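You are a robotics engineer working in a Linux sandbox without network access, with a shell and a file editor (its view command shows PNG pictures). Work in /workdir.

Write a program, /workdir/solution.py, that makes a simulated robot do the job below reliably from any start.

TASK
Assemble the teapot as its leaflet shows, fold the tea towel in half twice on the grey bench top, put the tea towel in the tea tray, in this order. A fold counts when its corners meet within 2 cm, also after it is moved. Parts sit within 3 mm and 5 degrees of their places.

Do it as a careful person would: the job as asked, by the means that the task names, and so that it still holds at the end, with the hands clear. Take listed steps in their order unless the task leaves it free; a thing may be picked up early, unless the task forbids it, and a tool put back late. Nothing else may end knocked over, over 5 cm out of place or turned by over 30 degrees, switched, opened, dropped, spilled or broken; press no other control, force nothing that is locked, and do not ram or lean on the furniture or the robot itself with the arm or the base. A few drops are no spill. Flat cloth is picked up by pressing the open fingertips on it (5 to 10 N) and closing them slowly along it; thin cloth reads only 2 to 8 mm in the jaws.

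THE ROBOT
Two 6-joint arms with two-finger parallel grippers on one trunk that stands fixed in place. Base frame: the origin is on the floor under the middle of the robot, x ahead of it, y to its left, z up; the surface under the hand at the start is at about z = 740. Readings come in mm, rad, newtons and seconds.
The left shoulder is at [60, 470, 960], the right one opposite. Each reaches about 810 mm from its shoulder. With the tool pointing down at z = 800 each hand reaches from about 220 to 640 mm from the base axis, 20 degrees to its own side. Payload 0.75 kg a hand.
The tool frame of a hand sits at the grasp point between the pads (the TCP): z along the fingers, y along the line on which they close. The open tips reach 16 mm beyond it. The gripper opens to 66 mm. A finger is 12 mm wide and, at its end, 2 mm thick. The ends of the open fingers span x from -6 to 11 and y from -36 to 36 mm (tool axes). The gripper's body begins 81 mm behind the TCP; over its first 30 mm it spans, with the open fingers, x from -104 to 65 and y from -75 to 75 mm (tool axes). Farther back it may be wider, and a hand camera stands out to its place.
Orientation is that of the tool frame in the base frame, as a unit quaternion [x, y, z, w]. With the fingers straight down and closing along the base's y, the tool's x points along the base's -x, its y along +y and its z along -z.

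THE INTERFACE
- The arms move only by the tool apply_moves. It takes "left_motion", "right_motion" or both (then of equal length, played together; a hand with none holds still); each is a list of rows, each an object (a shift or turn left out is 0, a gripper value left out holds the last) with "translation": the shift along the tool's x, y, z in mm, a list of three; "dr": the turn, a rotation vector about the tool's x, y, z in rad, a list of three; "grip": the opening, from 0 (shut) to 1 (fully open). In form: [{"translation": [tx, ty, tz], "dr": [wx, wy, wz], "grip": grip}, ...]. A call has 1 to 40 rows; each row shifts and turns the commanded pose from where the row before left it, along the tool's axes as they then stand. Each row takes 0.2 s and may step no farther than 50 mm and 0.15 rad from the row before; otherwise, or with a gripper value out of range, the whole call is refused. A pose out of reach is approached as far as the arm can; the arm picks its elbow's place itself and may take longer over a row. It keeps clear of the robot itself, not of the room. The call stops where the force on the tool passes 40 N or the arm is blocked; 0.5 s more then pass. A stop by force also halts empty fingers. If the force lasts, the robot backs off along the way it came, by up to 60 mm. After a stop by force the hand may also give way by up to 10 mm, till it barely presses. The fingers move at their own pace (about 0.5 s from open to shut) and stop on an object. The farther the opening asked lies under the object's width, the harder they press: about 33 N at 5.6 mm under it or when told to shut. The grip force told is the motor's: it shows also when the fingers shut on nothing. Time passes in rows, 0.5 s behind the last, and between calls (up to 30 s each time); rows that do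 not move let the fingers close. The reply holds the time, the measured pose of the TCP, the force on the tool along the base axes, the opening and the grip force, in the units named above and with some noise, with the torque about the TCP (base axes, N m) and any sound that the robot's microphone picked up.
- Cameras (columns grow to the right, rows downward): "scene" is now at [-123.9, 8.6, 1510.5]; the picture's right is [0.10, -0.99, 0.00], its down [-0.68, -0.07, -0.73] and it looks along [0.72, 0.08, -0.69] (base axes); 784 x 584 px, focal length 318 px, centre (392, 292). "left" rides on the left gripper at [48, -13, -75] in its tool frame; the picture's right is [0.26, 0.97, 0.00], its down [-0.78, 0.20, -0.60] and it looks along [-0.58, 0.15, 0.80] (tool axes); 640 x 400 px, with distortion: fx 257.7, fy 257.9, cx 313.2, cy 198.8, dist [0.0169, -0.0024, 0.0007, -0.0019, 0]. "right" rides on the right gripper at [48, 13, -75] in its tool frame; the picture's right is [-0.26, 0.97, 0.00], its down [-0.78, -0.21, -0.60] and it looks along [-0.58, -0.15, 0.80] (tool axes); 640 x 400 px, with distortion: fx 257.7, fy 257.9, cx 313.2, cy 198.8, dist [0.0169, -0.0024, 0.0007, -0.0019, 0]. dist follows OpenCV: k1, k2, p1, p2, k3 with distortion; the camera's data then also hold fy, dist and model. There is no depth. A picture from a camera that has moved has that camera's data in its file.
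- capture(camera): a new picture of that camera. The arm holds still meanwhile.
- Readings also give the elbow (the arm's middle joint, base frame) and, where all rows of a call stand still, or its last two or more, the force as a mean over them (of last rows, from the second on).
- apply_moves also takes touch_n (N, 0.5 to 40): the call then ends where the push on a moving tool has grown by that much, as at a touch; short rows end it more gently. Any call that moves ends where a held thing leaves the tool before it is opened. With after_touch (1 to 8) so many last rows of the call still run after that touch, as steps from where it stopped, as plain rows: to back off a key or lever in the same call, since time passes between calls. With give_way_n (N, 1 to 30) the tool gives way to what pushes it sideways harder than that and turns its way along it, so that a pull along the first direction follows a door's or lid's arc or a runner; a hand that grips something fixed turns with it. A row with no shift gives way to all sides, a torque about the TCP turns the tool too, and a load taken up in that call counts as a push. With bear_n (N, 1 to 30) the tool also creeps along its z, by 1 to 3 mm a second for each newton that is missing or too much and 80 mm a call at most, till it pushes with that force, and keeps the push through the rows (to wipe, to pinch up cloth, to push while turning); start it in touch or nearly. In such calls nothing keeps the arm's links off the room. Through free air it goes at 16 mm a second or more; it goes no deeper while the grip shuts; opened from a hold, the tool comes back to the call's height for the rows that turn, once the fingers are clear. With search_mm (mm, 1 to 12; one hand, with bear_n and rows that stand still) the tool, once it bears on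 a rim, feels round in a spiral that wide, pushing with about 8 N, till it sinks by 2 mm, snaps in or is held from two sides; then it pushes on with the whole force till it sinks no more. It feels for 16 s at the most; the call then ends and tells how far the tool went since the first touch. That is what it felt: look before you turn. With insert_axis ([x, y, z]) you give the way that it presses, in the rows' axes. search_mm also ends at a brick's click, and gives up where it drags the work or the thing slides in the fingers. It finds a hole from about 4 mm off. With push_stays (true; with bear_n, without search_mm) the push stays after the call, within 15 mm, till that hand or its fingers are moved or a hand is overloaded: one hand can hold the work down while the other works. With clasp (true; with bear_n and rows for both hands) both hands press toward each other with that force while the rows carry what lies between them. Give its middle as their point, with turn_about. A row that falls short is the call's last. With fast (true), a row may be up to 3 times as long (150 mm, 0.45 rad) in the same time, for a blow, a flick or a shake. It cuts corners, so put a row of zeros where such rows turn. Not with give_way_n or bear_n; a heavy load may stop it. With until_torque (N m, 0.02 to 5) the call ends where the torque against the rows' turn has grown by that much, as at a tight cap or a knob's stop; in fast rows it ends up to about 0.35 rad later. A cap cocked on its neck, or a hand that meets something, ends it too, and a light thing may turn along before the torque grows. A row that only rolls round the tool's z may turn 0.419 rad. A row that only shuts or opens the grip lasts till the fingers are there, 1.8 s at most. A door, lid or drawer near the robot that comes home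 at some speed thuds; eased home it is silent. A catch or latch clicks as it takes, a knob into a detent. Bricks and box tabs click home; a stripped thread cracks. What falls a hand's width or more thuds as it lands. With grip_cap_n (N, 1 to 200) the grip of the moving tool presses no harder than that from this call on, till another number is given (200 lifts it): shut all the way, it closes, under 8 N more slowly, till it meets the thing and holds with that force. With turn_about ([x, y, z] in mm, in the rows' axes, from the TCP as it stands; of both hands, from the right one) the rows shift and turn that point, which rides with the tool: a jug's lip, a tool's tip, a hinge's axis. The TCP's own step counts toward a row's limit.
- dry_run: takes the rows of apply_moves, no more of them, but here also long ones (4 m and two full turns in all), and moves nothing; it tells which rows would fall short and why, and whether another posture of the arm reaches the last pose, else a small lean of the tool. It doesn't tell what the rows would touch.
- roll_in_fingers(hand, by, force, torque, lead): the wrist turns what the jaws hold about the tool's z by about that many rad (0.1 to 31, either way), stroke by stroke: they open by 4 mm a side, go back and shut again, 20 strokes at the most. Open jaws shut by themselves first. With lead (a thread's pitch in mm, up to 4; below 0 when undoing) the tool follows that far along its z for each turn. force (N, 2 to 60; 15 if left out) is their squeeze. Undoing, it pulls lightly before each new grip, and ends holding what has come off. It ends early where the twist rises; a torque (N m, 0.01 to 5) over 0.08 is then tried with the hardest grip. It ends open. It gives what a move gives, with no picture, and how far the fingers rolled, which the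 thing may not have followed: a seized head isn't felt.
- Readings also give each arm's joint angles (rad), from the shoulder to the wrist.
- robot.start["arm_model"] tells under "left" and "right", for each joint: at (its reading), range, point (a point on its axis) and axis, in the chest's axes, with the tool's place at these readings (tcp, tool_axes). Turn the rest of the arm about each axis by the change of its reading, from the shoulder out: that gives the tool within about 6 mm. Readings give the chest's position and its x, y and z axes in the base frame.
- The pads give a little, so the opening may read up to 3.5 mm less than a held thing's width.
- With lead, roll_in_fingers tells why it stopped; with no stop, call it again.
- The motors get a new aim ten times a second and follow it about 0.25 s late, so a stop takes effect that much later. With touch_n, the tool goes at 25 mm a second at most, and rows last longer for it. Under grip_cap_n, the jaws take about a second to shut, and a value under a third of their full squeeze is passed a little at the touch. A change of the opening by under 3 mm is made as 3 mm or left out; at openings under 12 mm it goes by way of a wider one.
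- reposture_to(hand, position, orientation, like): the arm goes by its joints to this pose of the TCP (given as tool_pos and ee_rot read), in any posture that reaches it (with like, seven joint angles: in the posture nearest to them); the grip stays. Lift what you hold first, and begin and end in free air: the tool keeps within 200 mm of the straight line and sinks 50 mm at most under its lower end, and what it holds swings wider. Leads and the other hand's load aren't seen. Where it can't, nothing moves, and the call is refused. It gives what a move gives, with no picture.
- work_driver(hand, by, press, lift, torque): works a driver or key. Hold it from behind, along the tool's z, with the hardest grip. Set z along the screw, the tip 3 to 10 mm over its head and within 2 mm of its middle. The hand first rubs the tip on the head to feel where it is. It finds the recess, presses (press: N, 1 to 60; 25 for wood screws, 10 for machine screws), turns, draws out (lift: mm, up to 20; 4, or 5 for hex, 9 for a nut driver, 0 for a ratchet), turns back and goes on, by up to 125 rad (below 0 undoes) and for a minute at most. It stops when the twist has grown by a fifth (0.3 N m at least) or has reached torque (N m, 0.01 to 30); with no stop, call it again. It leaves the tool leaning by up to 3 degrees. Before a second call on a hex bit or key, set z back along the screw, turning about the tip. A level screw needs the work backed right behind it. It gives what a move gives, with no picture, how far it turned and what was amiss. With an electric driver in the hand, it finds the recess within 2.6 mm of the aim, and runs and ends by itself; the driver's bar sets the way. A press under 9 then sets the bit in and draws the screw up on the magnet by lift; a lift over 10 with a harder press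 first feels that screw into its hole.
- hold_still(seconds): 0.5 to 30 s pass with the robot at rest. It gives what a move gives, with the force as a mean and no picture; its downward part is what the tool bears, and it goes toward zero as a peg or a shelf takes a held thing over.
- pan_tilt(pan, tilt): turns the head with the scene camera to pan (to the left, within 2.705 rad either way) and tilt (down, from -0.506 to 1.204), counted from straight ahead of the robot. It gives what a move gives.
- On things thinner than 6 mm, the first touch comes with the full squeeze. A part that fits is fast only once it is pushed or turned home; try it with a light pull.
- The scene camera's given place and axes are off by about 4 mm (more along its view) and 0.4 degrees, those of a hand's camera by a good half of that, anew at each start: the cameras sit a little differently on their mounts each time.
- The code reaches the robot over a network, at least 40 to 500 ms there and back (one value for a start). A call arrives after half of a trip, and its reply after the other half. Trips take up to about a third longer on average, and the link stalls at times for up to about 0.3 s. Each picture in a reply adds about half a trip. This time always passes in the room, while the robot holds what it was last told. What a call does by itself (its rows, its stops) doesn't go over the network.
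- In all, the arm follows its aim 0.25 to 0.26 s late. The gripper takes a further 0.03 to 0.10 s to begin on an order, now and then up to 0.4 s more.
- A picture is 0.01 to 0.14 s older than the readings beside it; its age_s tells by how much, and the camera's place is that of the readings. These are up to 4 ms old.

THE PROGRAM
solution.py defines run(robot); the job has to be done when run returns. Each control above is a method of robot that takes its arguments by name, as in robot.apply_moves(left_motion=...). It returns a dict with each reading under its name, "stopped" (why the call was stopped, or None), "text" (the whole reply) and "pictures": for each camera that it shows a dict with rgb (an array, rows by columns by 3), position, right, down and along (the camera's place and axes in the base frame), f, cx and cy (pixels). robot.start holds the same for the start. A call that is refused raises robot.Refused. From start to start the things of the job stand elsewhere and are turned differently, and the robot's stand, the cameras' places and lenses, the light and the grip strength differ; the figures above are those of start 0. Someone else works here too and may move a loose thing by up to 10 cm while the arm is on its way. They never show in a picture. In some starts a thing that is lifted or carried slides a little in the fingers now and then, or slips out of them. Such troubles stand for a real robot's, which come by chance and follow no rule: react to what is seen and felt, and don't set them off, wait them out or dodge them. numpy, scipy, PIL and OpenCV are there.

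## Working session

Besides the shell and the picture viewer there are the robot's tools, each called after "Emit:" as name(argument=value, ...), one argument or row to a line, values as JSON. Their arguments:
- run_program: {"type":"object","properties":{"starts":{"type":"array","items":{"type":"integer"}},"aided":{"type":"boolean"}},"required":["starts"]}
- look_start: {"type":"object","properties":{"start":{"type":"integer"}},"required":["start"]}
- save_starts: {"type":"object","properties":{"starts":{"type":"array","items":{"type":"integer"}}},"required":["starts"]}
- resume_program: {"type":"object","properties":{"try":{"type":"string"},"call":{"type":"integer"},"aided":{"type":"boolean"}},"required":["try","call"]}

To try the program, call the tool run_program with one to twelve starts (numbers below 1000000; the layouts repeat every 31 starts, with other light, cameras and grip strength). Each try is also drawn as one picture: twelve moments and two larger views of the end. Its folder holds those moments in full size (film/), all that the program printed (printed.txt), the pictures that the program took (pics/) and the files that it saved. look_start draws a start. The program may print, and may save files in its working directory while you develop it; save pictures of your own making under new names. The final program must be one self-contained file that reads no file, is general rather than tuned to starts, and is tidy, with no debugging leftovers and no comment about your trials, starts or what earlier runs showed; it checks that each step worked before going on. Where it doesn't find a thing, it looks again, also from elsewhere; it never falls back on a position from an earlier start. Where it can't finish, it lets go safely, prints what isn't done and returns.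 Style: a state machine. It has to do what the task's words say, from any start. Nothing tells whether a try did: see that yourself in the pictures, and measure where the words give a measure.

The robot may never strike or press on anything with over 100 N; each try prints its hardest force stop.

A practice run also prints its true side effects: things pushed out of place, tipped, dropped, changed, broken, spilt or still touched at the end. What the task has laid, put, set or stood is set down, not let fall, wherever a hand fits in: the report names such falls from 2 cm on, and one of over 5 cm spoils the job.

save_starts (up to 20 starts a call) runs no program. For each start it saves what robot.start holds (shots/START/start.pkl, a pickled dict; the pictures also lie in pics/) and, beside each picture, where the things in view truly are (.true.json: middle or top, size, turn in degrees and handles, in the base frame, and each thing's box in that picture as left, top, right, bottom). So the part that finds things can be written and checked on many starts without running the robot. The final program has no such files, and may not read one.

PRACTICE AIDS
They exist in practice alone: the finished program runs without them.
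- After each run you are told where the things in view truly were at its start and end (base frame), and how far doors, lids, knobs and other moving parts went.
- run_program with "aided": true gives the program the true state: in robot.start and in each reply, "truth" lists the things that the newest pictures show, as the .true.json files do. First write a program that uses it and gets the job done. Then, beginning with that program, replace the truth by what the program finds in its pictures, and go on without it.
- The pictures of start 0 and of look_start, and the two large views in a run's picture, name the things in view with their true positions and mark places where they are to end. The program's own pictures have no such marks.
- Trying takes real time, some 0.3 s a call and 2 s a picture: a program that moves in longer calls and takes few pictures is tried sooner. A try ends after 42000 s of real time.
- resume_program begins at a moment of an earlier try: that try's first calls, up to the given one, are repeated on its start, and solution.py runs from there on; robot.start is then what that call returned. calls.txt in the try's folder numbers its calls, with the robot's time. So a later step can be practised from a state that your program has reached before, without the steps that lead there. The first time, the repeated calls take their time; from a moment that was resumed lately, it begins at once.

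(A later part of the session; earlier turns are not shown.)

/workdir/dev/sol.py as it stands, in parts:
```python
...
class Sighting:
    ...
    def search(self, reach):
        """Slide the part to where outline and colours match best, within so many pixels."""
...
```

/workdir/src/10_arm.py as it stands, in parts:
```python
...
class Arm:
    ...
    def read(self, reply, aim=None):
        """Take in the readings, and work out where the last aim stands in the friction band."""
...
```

```bash
cd /workdir && cat > dev/tw.py <<'E'
import sys,re,glob,numpy as np
# towel gaps by stage, in the frame of the packet (along, across) relative to corner 1
for d in sys.argv[1:]:
    L=open(d+'/log.txt').read().split('\n');out=[];ang=None
    for l in L:
        m=re.search(r'fold place \S+ \[.*?\] \[.*?\] (\S+)',l)
        if m: ang=np.radians(float(m[1]))
        m=re.match(r'\[(\d+) \d+\] (\w+) .*?TRUE (\[\[.*?\]\]) top (\S+)',l)
        if m:
            c=np.array(eval(m[3]),float);D=np.linalg.norm(c[:,None]-c,axis=2)
            if D.max()<70:
                s=f'{m[2]}:{D.max():.0f}'
                if m[2] in('down','free'):
                    R=np.array([[np.cos(ang),-np.sin(ang)],[np.sin(ang),np.cos(ang)]]);s+=str(((c[[0,2,3],:2]-c[1,:2])@R).round().astype(int).tolist()).replace(' ','')
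                out.append(s)
            elif D[0,1]<60 and m[2] in('see','scooped','top'): out.append(f'{m[2]}:{D[0,1]:.0f}/{D[2,3]:.0f}')
        if ' home ' in l and ang is not None: h=[round(float(x)) for x in re.findall(r'\((\S+?)\)',l)];out.append(str(h) if max(h)>10 else '')
        if 'FAILED' in l and ang is not None: out.append('FAIL')
    print(d[5:],*out)
E
python dev/tw.py runs/050_*; grep -v "likeliest\|^\[.*\] \(towel\|tray\|leaflet\) " runs/050_start31/log.txt | head -24 | cut -c1-200 | tr -s ' '; cat src/40_calib.py
```

```text
050_start31
050_start35 see:8/9 see:7/10 scooped:9/7 top:7/8 near:58 near:31 down:28[[7,-2],[-13,-10],[-10,-14]] free:29[[7,-2],[-1,24],[1,22]] see:29  see:28  shut:29 towing:35 towed:31 see:31 [13, 14, 29, 11]
050_start36 see:10/12 see:9/13 see:9/13 scooped:8/13 top:8/14 near:54 near:38 down:37[[2,-6],[-14,-15],[-5,-14]] free:23[[6,-5],[4,-21],[5,-20]] see:23  see:20  shut:17 towing:10 towed:14 see:14 [2, 14, 43, 15]
050_start37 see:7/9 see:7/10 scooped:7/5 top:7/9 near:57 near:42 down:42[[8,-1],[-25,-14],[-27,-17]] free:33[[6,0],[-8,-15],[1,-13]] see:21  see:19  shut:14 towing:15 towed:15 see:16 [3, 4, 39, 20]
050_start40 see:8/39 see:8/39 FAIL see:8/37 scooped:8/32 top:8/29 near:57 near:40 down:34[[6,-5],[-10,-7],[-4,-6]] free:24[[7,-5],[2,-14],[11,-15]] see:24  see:24  shut:22 towing:21 towed:18 see:18 [12, 22, 36, 12]
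050_start42 see:10/9 see:9/8 see:9/9 see:9/8 FAIL see:8/9 FAIL see:8/11 FAIL see:9/11 FAIL see:8/12 FAIL see:8/12 FAIL
050_start44 see:9/5 see:8/5 scooped:8/8 top:7/12 near:54 near:50 down:51[[6,-5],[-40,-23],[-28,-22]] free:27[[5,-6],[-9,-26],[2,-27]] see:27  see:25  shut:22 towing:24 towed:26 see:26 [20, 11, 34, 34]
050_start58 see:8/7 see:9/7 scooped:7/8 top:9/7 near:54 near:50 down:52[[7,-3],[-30,-22],[-24,-23]] free:37[[7,-3],[-7,-17],[-3,-22]] see:37  see:31  shut:31 towing:29 towed:28 see:28 [21, 29, 37, 22]
[0 0] STATE survey
[17 50] mount left [ 0. 0.1 -0.2 0.2 -0.2 -0.8] 0.08
[30 79] mount right [ 0.8 0.5 -1. -0.2 0.3 -0.2] 0.06
[37 101] touch left [410. 30. 741.] [ 1. -2.4 2.1] [-2.5 4.3 8.2]
[45 116] touch left [440. 570. 740.] [ 0.7 -0.5 0. ] [-6.8 -2.8 10.5]
[54 132] touch left [530. 300. 741.] [ 3.8 -1.6 0.8] [-4.8 1.6 8.3]
[61 144] touch left [350. 240. 741.] [-0.4 0.2 1.3] [-1.4 0.2 8.3]
[71 167] touch right [350. 30. 741.] [2.3 2.1 0.7] [-2.7 -4.8 8.2]
[88 194] FAILED the fingers found nothing to press on
[88 194] STATE survey
[105 236] mount left [-0. 0. -0. 0. 0. -0.] 0.07
[122 269] mount right [ 0. -0. 0. -0. -0. -0.] 0.06
[127 289] touch left [410. 30. 741.] [ 0.7 -1.5 3.9] [-0.7 3.7 8.1]
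[133 302] touch left [440. 570. 740.] [-1.2 -0.1 -0.1] [-4.1 -0.9 8.7]
[141 316] touch left [530. 300. 741.] [ 2.7 -1.2 1.5] [-3.2 0.8 10.1]
[148 328] touch left [350. 240. 741.] [-0.6 -0.8 1.9] [-0.6 1.3 9.3]
[157 350] touch right [350. 30. 741.] [2. 1.3 1.3] [-1.1 -3. 9.9]
[174 377] FAILED the fingers found nothing to press on
[174 377] STATE survey
[178 384] FAILED not found: strainer
[178 384] STATE survey
[194 436] mount left [-0. 0. 0. 0. 0. 0.] 0.07
[207 465] mount right [-0. -0. -0. -0. 0.1 -0. ] 0.06
[214 486] touch left [410. 30. 741.] [-1. -1.2 1.2] [-4.1 5. 8.8]
# ---------------------------------------------------------------- calibration

# The readings are truest with the tool pointing down at this place, counted from the shoulder.
MID_RANGE, MID_RANGE_ERROR = np.array([450.0, 0.0, -160.0]), np.array([1.0, 0.0, 0.3])
ARM_SPREAD = np.array([2.5 * DEG] * 6 + [5.0] * 3 + [0.5 * DEG] * 2)
SCENE_SPREAD = np.array([4.0] * 3 + [0.4 * DEG] * 3)


class Calibration:
    """The errors of both arms and of the scene camera, fitted to sightings of the parts and touches of the bench."""

    def __init__(self, arms, scene, found):
        self.arms, self.scene, self.found = arms, scene, found
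        self.sightings, self.touches = [], []
        self.feet = {s.part: s.foot for s in found}
        self.values = np.concatenate([np.zeros(29), *(s.foot[:2] for s in found)])

    def apply(self, values):
        self.values = values
        for arm, error in zip(self.arms, values[:22].reshape(2, 11) * ARM_SPREAD):
            arm.offset, arm.shoulder, arm.stand = error[:6], arm.given_shoulder + error[6:9], rot([*error[9:], 0])
        self.scene.correct(values[22:28] * SCENE_SPREAD)
        self.feet = {part: at_height(spot, BENCH) for part, spot in zip(self.feet, values[29:].reshape(-1, 2))}
        for view in {s.view for s in self.sightings}:
            view.follow_arm()

    def adjust(self):
        sightings = self.found + self.sightings
        seen = np.array([(s.foot + s.axes[:, 2] * s.part.height / 2 - s.eye) @ s.camera_axes for s in sightings])
        rays, ranges = unit(seen), length(seen)
        across = 0.5 + 0.0015 * ranges
        along = 1.5 + 0.002 * ranges ** 2 / [s.part.radius for s in sightings]

        def errors(values):
            self.apply(values)
            middles = [arm.forward(arm.angles(MID_RANGE, TOOL_DOWN) + arm.offset)[0] - arm.given_shoulder
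                       for arm in self.arms]
            gaps = [tips_of(arm.forward(joints + arm.offset))[2] - z for arm, joints, z in self.touches]
            misses = [(self.feet[s.part] + UP * s.part.height / 2 - s.view.eye) @ s.view.axes for s in sightings]
            misses -= seen * (1 + values[28] / 100)
            depth = (misses * rays).sum(1)
            misses = misses / across[:, None] + rays * (depth / along - depth / across)[:, None]
            misses /= (1 + (misses ** 2).sum(1, keepdims=True) / 4) ** 0.3
            return np.concatenate([values[:29], (middles - MID_RANGE - MID_RANGE_ERROR).ravel() / 0.8,
                                   2 * np.arcsinh(np.array(gaps) / 0.6), misses.ravel()])

        self.apply(least_squares(errors, self.values, max_nfev=12).x)

    def sight(self, view, reach, tip):
        view.follow_arm()
        poses = {part: (foot, UPRIGHT) for part, foot in self.feet.items()}
        near = [Sighting(view, part, pose, poses).search(reach) for part, pose in poses.items()
                if length(pose[0] - view.eye) < 650]
        fitted = [s.refine(30, tip) for s in near if s.merit > 0.25 and s.share > 0.7]
        return [s for s in fitted if s.merit > GOOD_MATCH]

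    def add_views(self, views):
        for view in views:
            known = sum(s.view.arm is view.arm for s in self.sightings)
            self.sightings += self.sight(view, 45 if known < 6 else 20, 2 * DEG)
            self.adjust()
        self.sightings = [s for view in views for s in self.sight(view, 10, 0.3 * DEG)]
        self.adjust()
        if any(sum(s.view.arm is arm for s in self.sightings) < 5 for arm in self.arms):
            raise StepFailed("a hand's camera saw too few parts to calibrate its arm")
```

```bash
cd /workdir && cat dev/mont.py; for s in 44 58 35 37; do echo == $s; awk '/STATE fold_again/{p=1} p&&/STATE look/{exit} p' runs/050_start$s/log.txt | grep -v "pressed\|STATE\|shut\|under" | sed 's/array//g; s/{}//; s/ top [0-9.]* open.*d13 [0-9]*//; s/  */ /g; s/741. //; s/[(),]//g' | cut -c1-200; done; python dev/mont.py /tmp/m.png 6 0.5 0 $(for s in 44 58 35 37; do ls runs/050_start$s/s*_{right_under,right_scooped,right_top}.png; ls runs/050_start$s/s*_right_near.png | sed -n 2p;  ls runs/050_start$s/s*_{right_down,right_free}.png; done)
```

```text
import sys,cv2,numpy as np,os
# usage: mont.py out cols scale rot files...
out,cols,sc,rot=sys.argv[1],int(sys.argv[2]),float(sys.argv[3]),int(sys.argv[4])
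ims=[]
for f in sys.argv[5:]:
    im=cv2.imread(f)
    if rot and 'scene' not in f: im=im[::-1,::-1].copy()
    if im.shape[1]==784: im=im[100:500,72:712].copy()
    im=cv2.resize(im,(int(640*sc),int(400*sc)),interpolation=cv2.INTER_CUBIC if sc>1 else cv2.INTER_AREA)
    cv2.putText(im,os.path.basename(f)[:-4],(5,15),0,0.5,(0,255,255),1)
    ims.append(im)
while len(ims)%cols: ims.append(ims[0]*0)
cv2.imwrite(out,np.vstack([np.hstack(ims[i:i+cols]) for i in range(0,len(ims),cols)]))
== 44
[372 740] corner -1 1 0.92 [425. 78.8 ] moved [2.4 3.2] 0.00 true-seen []
[384 765] corner -1 -1 0.68 [338.4 -13.6 ] moved [-4.6 13.7] 0.00 true-seen [[5.1 -4.1 0.0] [7.6 -7.3 1.0]]
[385 765] tent TRUE [[657 -273 743] [656 -265 741] [340 -20 741] [340 -24 742]] [[413.2 40.9 803.7] 2.3 [353.9 2.5 802.8] 43.7]
[392 777] scooped TRUE [[657 -273 743] [656 -265 741] [347 -17 755] [346 -22 761]] [[430.2 59.4 768.6] 2.3 [379.6 4.4 759.2] 2.5]
[392 777] fold place 24.68 [ 553.1 -100.2 ] [410. 0. 741.] -35.00 -0.00 34.37 58.72
[392 777] close 13.28 obst 40.54 []
[396 783] top TRUE [[471 -111 743] [471 -104 741] [245 20 936] [252 13 942]] [[308.8 122.3 953.1] 2.3 [264.2 56.3 940.2] 2.3]
[396 783] close 13.38 obst 113.99 []
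[398 789] corner 1 -1 0.95 [ 470.8 -108.5 ] moved [19.6 3.4] 4.00 true-seen [[1.4 -2.1 2.0] [-2.2 3.9 0.0]]
[399 789] near TRUE [[471 -111 743] [471 -104 741] [354 -57 842] [354 -60 848]] [[431.6 35.3 849.9] 2.3 [383.8 -29.4 844.7] 2.3]
[401 793] corner 1 -1 0.95 [ 471.7 -109. ] moved [ 0.9 -0.5] 0.00 true-seen [[1.3 -1.5 3.0] [-2.3 4.5 0.0]]
[402 793] near TRUE [[472 -111 744] [472 -104 741] [427 -96 769] [439 -104 772]] [[492.8 7.7 775.4] 2.3 [449.  -59.6 769.6] 2.3]
[404 796] corner 1 -1 0.85 [ 480.1 -110.6 ] moved [ 8.4 -1.5] 0.00 true-seen [[2.4 -0.2 2.0] [-1.7 6.6 0.0] [-31.2 -12.3 27.0]]
[405 796] near TRUE [[482 -112 743] [482 -104 741] [436 -98 757] [447 -105 768]] [[501.4 2.4 761.4] 2.3 [458.7 -66.  755.1] 2.3]
[408 798] down TRUE [[496 -112 743] [494 -104 741] [448 -100 757] [459 -106 768]] [[514.  0.1 757.1] 2.3 [470.1 -67.8 753.8] 2.3]
[411 803] free TRUE [[507 -125 742] [506 -117 741] [484 -133 745] [492 -140 741]] [[566.1 88.8 781.8] 13.8 [ 500.1 -105.8 771. ] 14.3]
== 58
[461 1062] corner -1 1 0.92 [428.6 69.5 ] moved [6. 3.] 0.00 true-seen []
[472 1096] corner -1 -1 0.65 [342.8 -24.9 ] moved [-5.4 12.8] 0.00 true-seen [[2.6 -8.2 0.0] [5.0 -11.4 1.0]]
[473 1096] tent TRUE [[661 -281 742] [658 -273 741] [340 -33 741] [340 -37 742]] [[417.4 30.2 802.7] 2.2 [361.5 -9.5 797.6] 43.6]
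[480 1110] scooped TRUE [[659 -281 742] [657 -274 741] [343 -27 758] [345 -34 760]] [[434.1 49.4 768.7] 2.2 [383.2 -6.9 756.4] 2.4]
[480 1110] fold place 25.80 [ 553.1 -114.2 ] [390. 0. 741.] -35.00 -0.00 54.40 38.72
[480 1110] close 13.89 obst 38.98 []
[484 1117] top TRUE [[447 -110 742] [444 -102 741] [232 18 954] [235 13 951]] [[291.2 123.9 953.4] 2.2 [246.3 55.6 941. ] 2.4]
[484 1117] close 14.69 obst 65.72 []
[486 1125] corner 1 -1 0.94 [ 450. -109.6 ] moved [18.7 2.3] 10.00 true-seen [[-2.5 0.6 1.0] [-8.2 5.7 0.0]]
[487 1125] near TRUE [[448 -108 742] [445 -101 741] [348 -63 859] [346 -67 856]] [[410.5 40.6 847.1] 2.2 [365.  -27.8 845.7] 2.4]
[489 1131] corner 1 -1 0.97 [ 449.1 -109.2 ] moved [-0.9 0.4] 0.00 true-seen [[-0.6 1.0 1.0] [-6.3 6.1 0.0]]
[490 1131] near TRUE [[449 -108 742] [446 -101 741] [413 -101 782] [419 -107 779]] [[462.9 9.4 773.8] 2.2 [423.7 -62.5 769.1] 2.4]
[492 1135] corner 1 -1 0.87 [ 453.5 -113.7 ] moved [ 4.4 -4.5] -2.00 true-seen [[0.5 2.2 2.0] [-6.2 6.6 0.0] [-23.5 -7.8 28.0]]
[493 1135] near TRUE [[455 -112 743] [451 -105 741] [418 -103 776] [429 -110 769]] [[467.4 6.2 759.2] 2.2 [432.4 -67.4 754.7] 2.4]
[496 1139] down TRUE [[467 -115 742] [463 -108 741] [426 -109 773] [430 -113 770]] [[478.1 -1.  758.5] 2.2 [440.4 -73.7 751.5] 2.4]
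[499 1145] free TRUE [[477 -135 743] [473 -128 741] [457 -138 773] [458 -144 766]] [[532.3 73.3 786. ] 13.6 [ 470.6 -107.3 768.2] 13.9]
[499 1145] close 99 obst 4.59 []
== 35
[370 874] corner -1 1 0.91 [400. 5.7 ] moved [0.6 3.1] 0.00 true-seen []
[382 913] corner -1 -1 0.66 [ 329.8 -100.7 ] moved [-5.4 11. ] 0.00 true-seen [[1.8 -5.1 0.0] [7.0 -10.2 1.0]]
[383 913] tent TRUE [[686 -305 742] [680 -299 741] [329 -106 741] [331 -113 742]] [[395.2 -33.7 803.3] 2.7 [342.6 -80.6 802.7] 43.7]
[383 913] close 18.80 obst 9.91 []
[390 927] scooped TRUE [[686 -305 742] [680 -299 741] [338 -99 759] [338 -106 760]] [[409.1 -12.6 767.9] 2.7 [369.4 -75.5 756.6] 2.3]
[390 927] fold place 16.44 [ 560.5 -149.5 ] [390. -70. 741.] -25.00 -0.00 33.50 41.61
[390 927] close 11.97 obst 28.56 []
[394 934] top TRUE [[463 -168 742] [458 -163 741] [225 -73 953] [227 -80 949]] [[270.6 36.8 954.7] 2.7 [235.4 -37.2 945. ] 2.3]
[396 942] corner 1 -1 0.93 [ 465.6 -167.8 ] moved [15.5 5.2] 6.00 true-seen [[-2.4 -1.0 1.0] [-8.8 2.1 0.0]]
[397 942] near TRUE [[463 -168 742] [458 -163 741] [358 -137 850] [357 -143 845]] [[401.6 -26.3 850.1] 2.7 [ 369.5 -102.2 843.5] 2.7]
[399 948] corner 1 -1 0.96 [ 465.6 -167.8 ] moved [0. 0.] 0.00 true-seen [[-2.4 -1.0 1.0] [-8.8 2.1 0.0]]
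[400 948] near TRUE [[463 -168 742] [458 -163 741] [424 -157 783] [430 -165 772]] [[463.8 -45.4 777.1] 2.7 [ 437.6 -123.6 769.3] 2.3]
[402 951] corner 1 -1 0.91 [ 463.7 -167.2 ] moved [-1.9 0.7] 0.00 true-seen [[-1.7 -0.4 2.0] [-8.1 2.7 0.0] [-21.0 -2.8 26.0] [-18.4 -7.2 21.0]]
[403 951] near TRUE [[462 -167 743] [457 -162 741] [443 -163 767] [444 -168 762]] [[477.4 -47.8 764.3] 2.7 [ 449.4 -126.1 757.7] 2.3]
[406 955] down TRUE [[461 -165 746] [456 -160 741] [440 -164 764] [441 -168 758]] [[472.8 -48.2 759.4] 2.7 [ 447.7 -127.2 753.8] 2.7]
[407 958] close 95.85 obst 8.46 []
[409 961] free TRUE [[468 -185 742] [463 -180 741] [472 -158 752] [473 -160 745]] [[509.  18.8 781.9] 14.1 [ 479.4 -162.5 772. ] 14.4]
[409 961] close 99 obst 0.00 []
== 37
[382 754] corner -1 1 0.91 [432.5 62.2 ] moved [-1.2 3.4] 0.00 true-seen []
[393 779] corner -1 -1 0.71 [351. -34.2 ] moved [-2.6 11.8] 0.00 true-seen [[2.1 0.6 0.0] [7.2 -3.1 1.0]]
[394 779] tent TRUE [[678 -282 742] [673 -277 741] [353 -35 741] [355 -41 742]] [[424.3 24.  804.3] 2.4 [364.5 -16.2 799.8] 44.3]
[401 790] scooped TRUE [[678 -282 742] [673 -277 741] [362 -33 761] [361 -38 760]] [[437.4 43.1 769.7] 2.4 [393.2 -14.7 756.7] 2.4]
[401 790] fold place 25.80 [ 553.1 -114.2 ] [390. 0. 741.] -35.00 -0.00 42.32 38.72
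[401 790] close 10.34 obst 47.91 []
[405 796] top TRUE [[452 -105 742] [447 -100 741] [229 23 952] [232 18 945]] [[293.1 124.1 953.7] 2.4 [245.4 55.6 941.2] 2.4]
[407 803] corner 1 -1 0.93 [ 455.2 -103.2 ] moved [23.9 8.7] 10.00 true-seen [[-2.1 -3.0 1.0] [-8.8 -0.6 0.0]]
[408 803] near TRUE [[452 -105 742] [447 -100 741] [339 -57 854] [340 -64 847]] [[409.7 37.8 848.1] 2.4 [362.4 -31.3 841.8] 2.4]
[410 807] corner 1 -1 0.95 [ 456.5 -105. ] moved [ 1.3 -1.8] -2.00 true-seen [[-0.5 -2.5 1.0] [-7.2 -0.3 0.0]]
[411 807] near TRUE [[455 -107 742] [450 -102 741] [415 -92 780] [416 -96 773]] [[465.6 15.8 777.4] 2.4 [427.7 -59.2 768. ] 2.4]
[413 809] corner 1 -1 0.80 [ 467.4 -110.1 ] moved [10.9 -5.1] 2.00 true-seen [[-0.9 -1.4 1.0] [-7.5 1.0 0.0] [-36.3 -5.8 23.0] [-38.6 -8.0 18.0]]
[414 809] near TRUE [[466 -111 742] [461 -106 741] [432 -100 764] [429 -101 759]] [[480.1 9.6 760.7] 2.4 [442.3 -65.4 753.4] 2.4]
[417 812] down TRUE [[482 -113 742] [476 -108 741] [447 -105 762] [444 -106 758]] [[492.5 6.1 758.5] 2.4 [455.1 -69.8 751.9] 2.4]
[420 817] free TRUE [[495 -130 742] [490 -126 741] [475 -134 768] [483 -137 766]] [[537.6 80.6 786.3] 14.0 [ 484.8 -101.4 769.7] 14.6]
```

View /tmp/m.png

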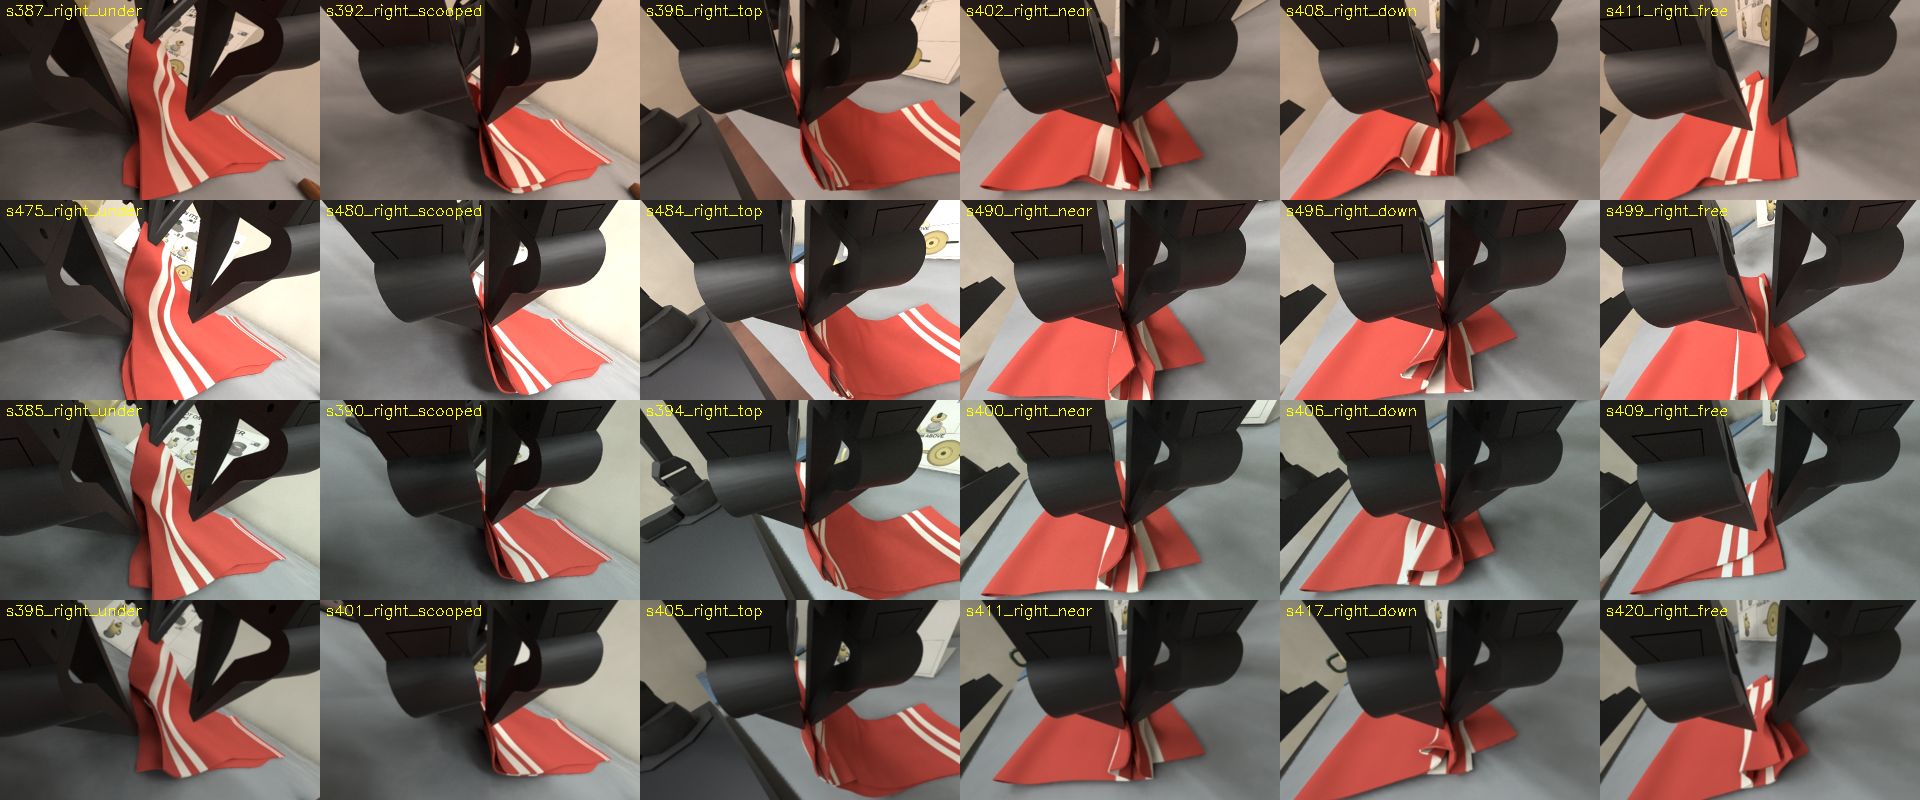

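```bash
cd /workdir && cat > dev/lg.sh <<'E'
# lg.sh dir start-pattern end-pattern [exclude]
awk "/$2/{p=1} p&&/$3/{exit} p" runs/$1/log.txt | egrep -v "likeliest|\] (towel|tray|leaflet) |${4:-zzzz}" | sed 's/array//g; s/np.float64//g; s/{}//; s/ open [0-9.]* d01.*d13 [0-9]*//; s/  */ /g; s/741\. //; s/[(),]//g; s/^\[\([0-9]*\) [0-9]*\]/\1/; s/\([0-9][0-9][0-9]\)\.[0-9]*/\1/g' | cut -c1-${W:-190}
E
sh dev/lg.sh 050_start40 "STATE fold_once" "STATE slide"; echo; sh dev/lg.sh 050_start42 "STATE slide" "STATE let" "pressed|STATE|fold place"; python dev/mont.py /tmp/m.png 6 0.5 0 runs/050_start40/s*_left_{pinched,hanging,laid}.png $(ls runs/050_start40/s*_scene_see.png | sed -n 2p) $(ls runs/050_start42/s*_scene_see.png | sed -n '3p;5p') $(for s in 35 36 37 40 44 58; do ls runs/050_start$s/s*_scene_see.png | tail -1; done) runs/050_start{35,36,37,40,44,58}/s*_right_towed.png
```

```text
314 STATE fold_once
318 corner -1 1 0.95 [560 133 ] moved [-1. 0.] 0.00 true-seen [[1.6 -2.2 0.0]]
318 corner -1 -1 0.95 [277 140 ] moved [-2.2 -4.9] 0.00 true-seen [[1.7 -0.3 3.0]]
321 corner 1 1 0.91 [ 542 -268 ] moved [-1. 0.] 0.00 true-seen [[0.9 0.1 0.0]]
321 corner 1 -1 0.89 [ 261 -259 ] moved [-1.2 -4. ] 0.00 true-seen [[1.0 2.0 1.0]]
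321 strip place 56.47 [410 -73.5 ] -69.00 44.52
326 pressed [[-0.5 0.5 0.5] [-2.3 2.  7.9] [2.  1.4 0.3] [ 0.  -0.4 9. ]]
328 shut [3.4 2.1] TRUE [[285 -265 741] [524 -268 741] [535 135 741] [299 137 744]] top 758 
330 pinched TRUE [[285 -265 741] [524 -268 741] [535 135 741] [299 137 744]] top 758 [[417 121 742] 3.4 [ 404 -247 741] 2.1]
333 hanging TRUE [[398 -270 764] [404 -264 762] [427 138 764] [408 132 761]] top 903 [[416 124 887] 2.9 [ 400 -250  886] 2.1]
337 laid TRUE [[417 -290 742] [417 -282 741] [308 101 741] [273 83 741]] top 763 [[391 120 748] 3.0 [ 524  -228  746] 2.1]
339 STATE look_at_towel
339 close 99 obst 71.42 ['right' 4 [ 27.  59.9 23.5 0.1 96.8 -71. ]]
342 see TRUE [[417 -290 742] [416 -282 741] [308 100 741] [273 82 741]] top 760 []
342 SEE [408 -71.5] 111 [148 410] 0.88
342 fold place 28.46 [ 547 -131 ] [390 0. 741] -40.00 0.00 41.47 40.26

372 slide ['left' 6 'right' 6] 13 [561 10.2 ] -20.00 24.99
380 slid [[-2.6 3.2 10.7] [0.4 3.9 0.9] [-1.1 -0.6 6.8] [-1.  2.9 0.6]]
381 close 99 obst 99.74 ['right' 9 [ 51.4 49.2 27.6 -0.  103 0. ]]
384 see TRUE [[430 -38 742] [430 -29 741] [294 336 741] [290 330 745]] top 753 []
384 SEE [423 180] 110 [150 410] 0.89
384 slide ['left' 2 'right' 2] 10 [561 10.2 ] -20.00 24.99
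394 slid [[-4.5 2.6 13.2] [ 2.2 -1.7 0.5] [-1. 1. 8.] [-3.1 5.9 0.5]]
398 see TRUE [[461 -44 742] [460 -35 741] [310 332 741] [305 326 745]] top 755 []
398 SEE [444 175 ] 112 [152 412] 0.88
398 slide ['left' 5 'right' 5] 10 [561 10.2 ] -20.00 24.99
407 slid [[-3.4 2.7 3.6] [2.  0.5 0.8] [-0.5 -0.5 9.1] [-1.1 4.9 0.3]]
408 close 98.34 obst 80.79 ['right' 10 [ 43.6 49.7 26.7 -0.  103 0. ]]
411 see TRUE [[588 -96 742] [583 -88 741] [314 203 741] [312 196 745]] top 756 []
411 SEE [495 103] 132 [150 409] 0.89
415 corner -1 1 0.91 [406 300 ] moved [-2. 3.6] 0.00 true-seen []
422 shut [8.1] TRUE [[582 -95 743] [579 -87 741] [324 221 741] [322 213 745]] top 758 
423 close 42.18 obst 25.59 ['right' 27 [ 80.4 90.4 0.  -42.9 100 40.9]]
424 TEXT ['right hand out of reach approached as far as the arm can: row 27 row 27: joint 2 at its end 1 is at the shoulder; short by 11.0 mm and 0.052 rad']
425 corner -1 -1 0.00 [265 210 ] moved [-42.4 1.6] 0.00 true-seen [[22.4 26.3 0.0] [27.6 20.1 2.0]]
425 FAILED a corner of the tea towel is not where it was
```

View /tmp/m.png

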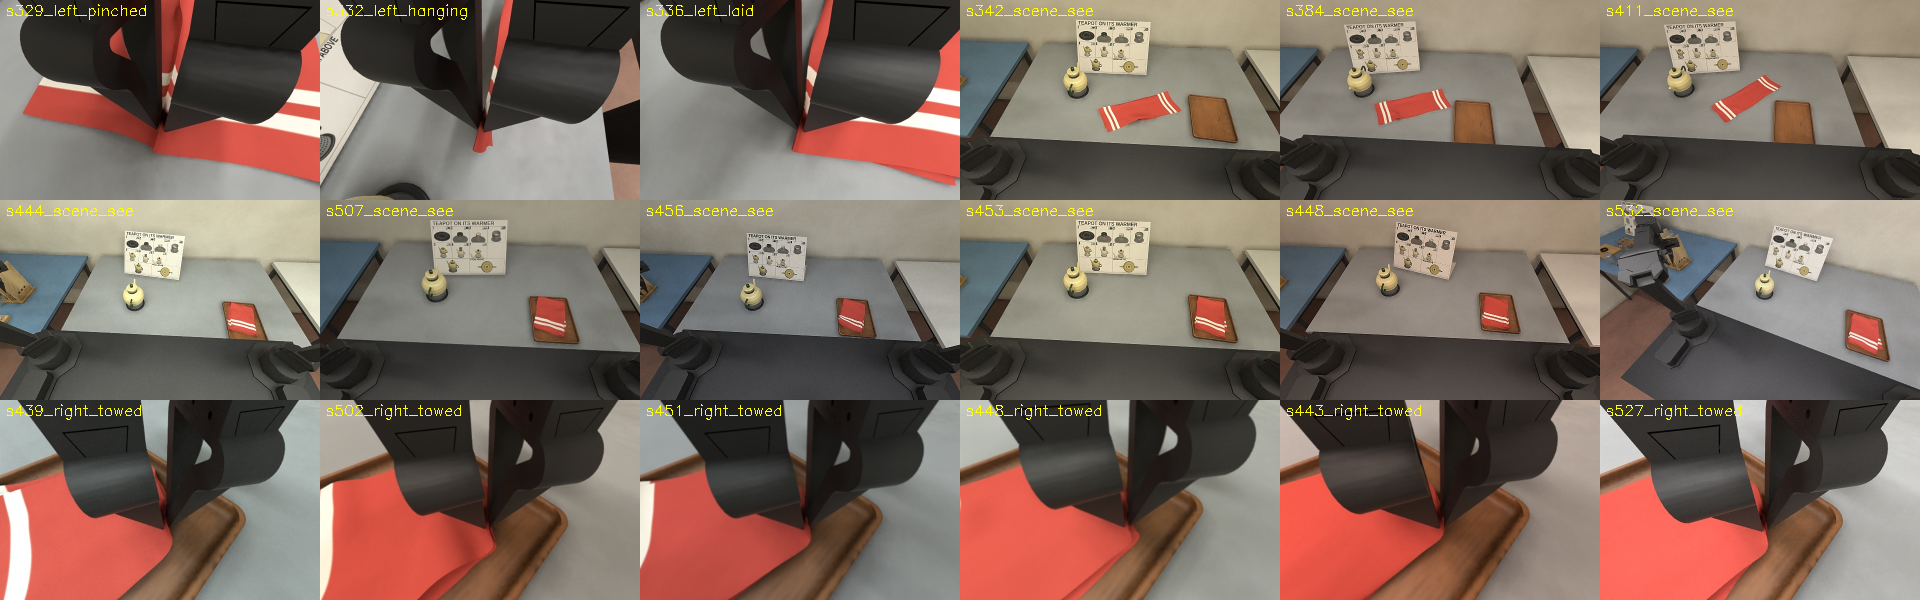

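```bash
cd /workdir && python dev/mont.py /tmp/m.png 3 0.8 0 runs/050_start40/s*_left_{hanging,laid}.png runs/050_start40/s*_right_{tent,under,free}.png; for s in 35 36 37 42 44 58; do sh dev/lg.sh 050_start$s "STATE look_at" "STATE fold_again" | egrep "hanging|laid|^[0-9]* slide \['[a-z]*' [0-9]\]" | cut -c1-150; done; for s in 36 58; do sh dev/lg.sh 050_start$s "STATE look_at" "STATE fold_once" STATE | egrep "see"; done
```

```text
342 hanging TRUE [[321 -310 767] [328 -305 765] [390 93 764] [366 89 761]] top 906 [[374 81.5 886] 2.3 [ 325 -289 890] 1.9]
346 laid TRUE [[261 -311 742] [264 -304 741] [265 99 741] [257 92 741]] top 765 [[381 84.  749] 2.3 [ 382 -289 748] 1.9]
358 slide ['right' 2] 2 [406 2.7 ] -87.76 7.67
392 hanging TRUE [[401 -210 763] [411 -203 760] [409 200 765] [395 192 762]] top 903 [[400 183 888] 2.4 [ 409 -190 886 ] 2.0]
396 laid TRUE [[258 -200 742] [265 -192 741] [270 209 741] [258 203 745]] top 766 [[383 192 751] 2.4 [ 380 -180 746] 2.0]
322 slide ['right' 3] 3 [354 40. 741] -90.00 -19.00
356 hanging TRUE [[352 -169 764] [357 -163 761] [386 238 765] [379 231 762]] top 903 [[380 222 889] 2.2 [ 356  -152 887 ] 1.9]
360 laid TRUE [[321 -168 742] [322 -161 741] [327 241 741] [320 235 741]] top 765 [[441 223 751] 2.2 [ 441 -149 746 ] 1.9]
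363 hanging TRUE [[371 -10 760] [377 -5 758] [387 398 764] [375 390 763]] top 903 [[384 381 888] 3.0 [378  9.4 883] 2.2]
367 laid TRUE [[264 -13 742] [269 -4 741] [263 394 741] [255 390 745]] top 766 [[380  384  746] 3.1 [383 10.4 750] 2.2]
346 hanging TRUE [[402 -153 761] [408 -147 759] [387 254 769] [380 248 767]] top 907 [[386  237 891] 2.3 [ 398 -136 884] 1.8]
350 laid TRUE [[354 -161 743] [360 -154 741] [297 241 741] [294 237 742]] top 768 [[418  243 749] 2.3 [ 467 -123 750] 1.8]
402 slide ['right' 3] 3 [446 -30. ] -91.57 25.96
434 hanging TRUE [[440 -241 766] [446 -235 763] [467 167 766] [447 160 763]] top 904 [[458 153 888] 2.2 [ 444 -220 887] 2.2]
438 laid TRUE [[322 -243 742] [330 -235 741] [324 165 741] [316 160 741]] top 764 [[442 151 748] 2.2 [ 442 -220 744] 2.2]
358 see TRUE [[273 -213 752] [553 -203 741] [533 199 741] [256 180 743]] top 752 []
371 see TRUE [[272 -210 742] [553 -198 741] [537 204 741] [259 189 743]] top 743 []
402 see TRUE [[300 -267 741] [577 -267 751] [592 130 741] [311 134 744]] top 753 []
415 see TRUE [[304 -235 741] [585 -240 741] [596 162 741] [316 166 744]] top 744 []
```

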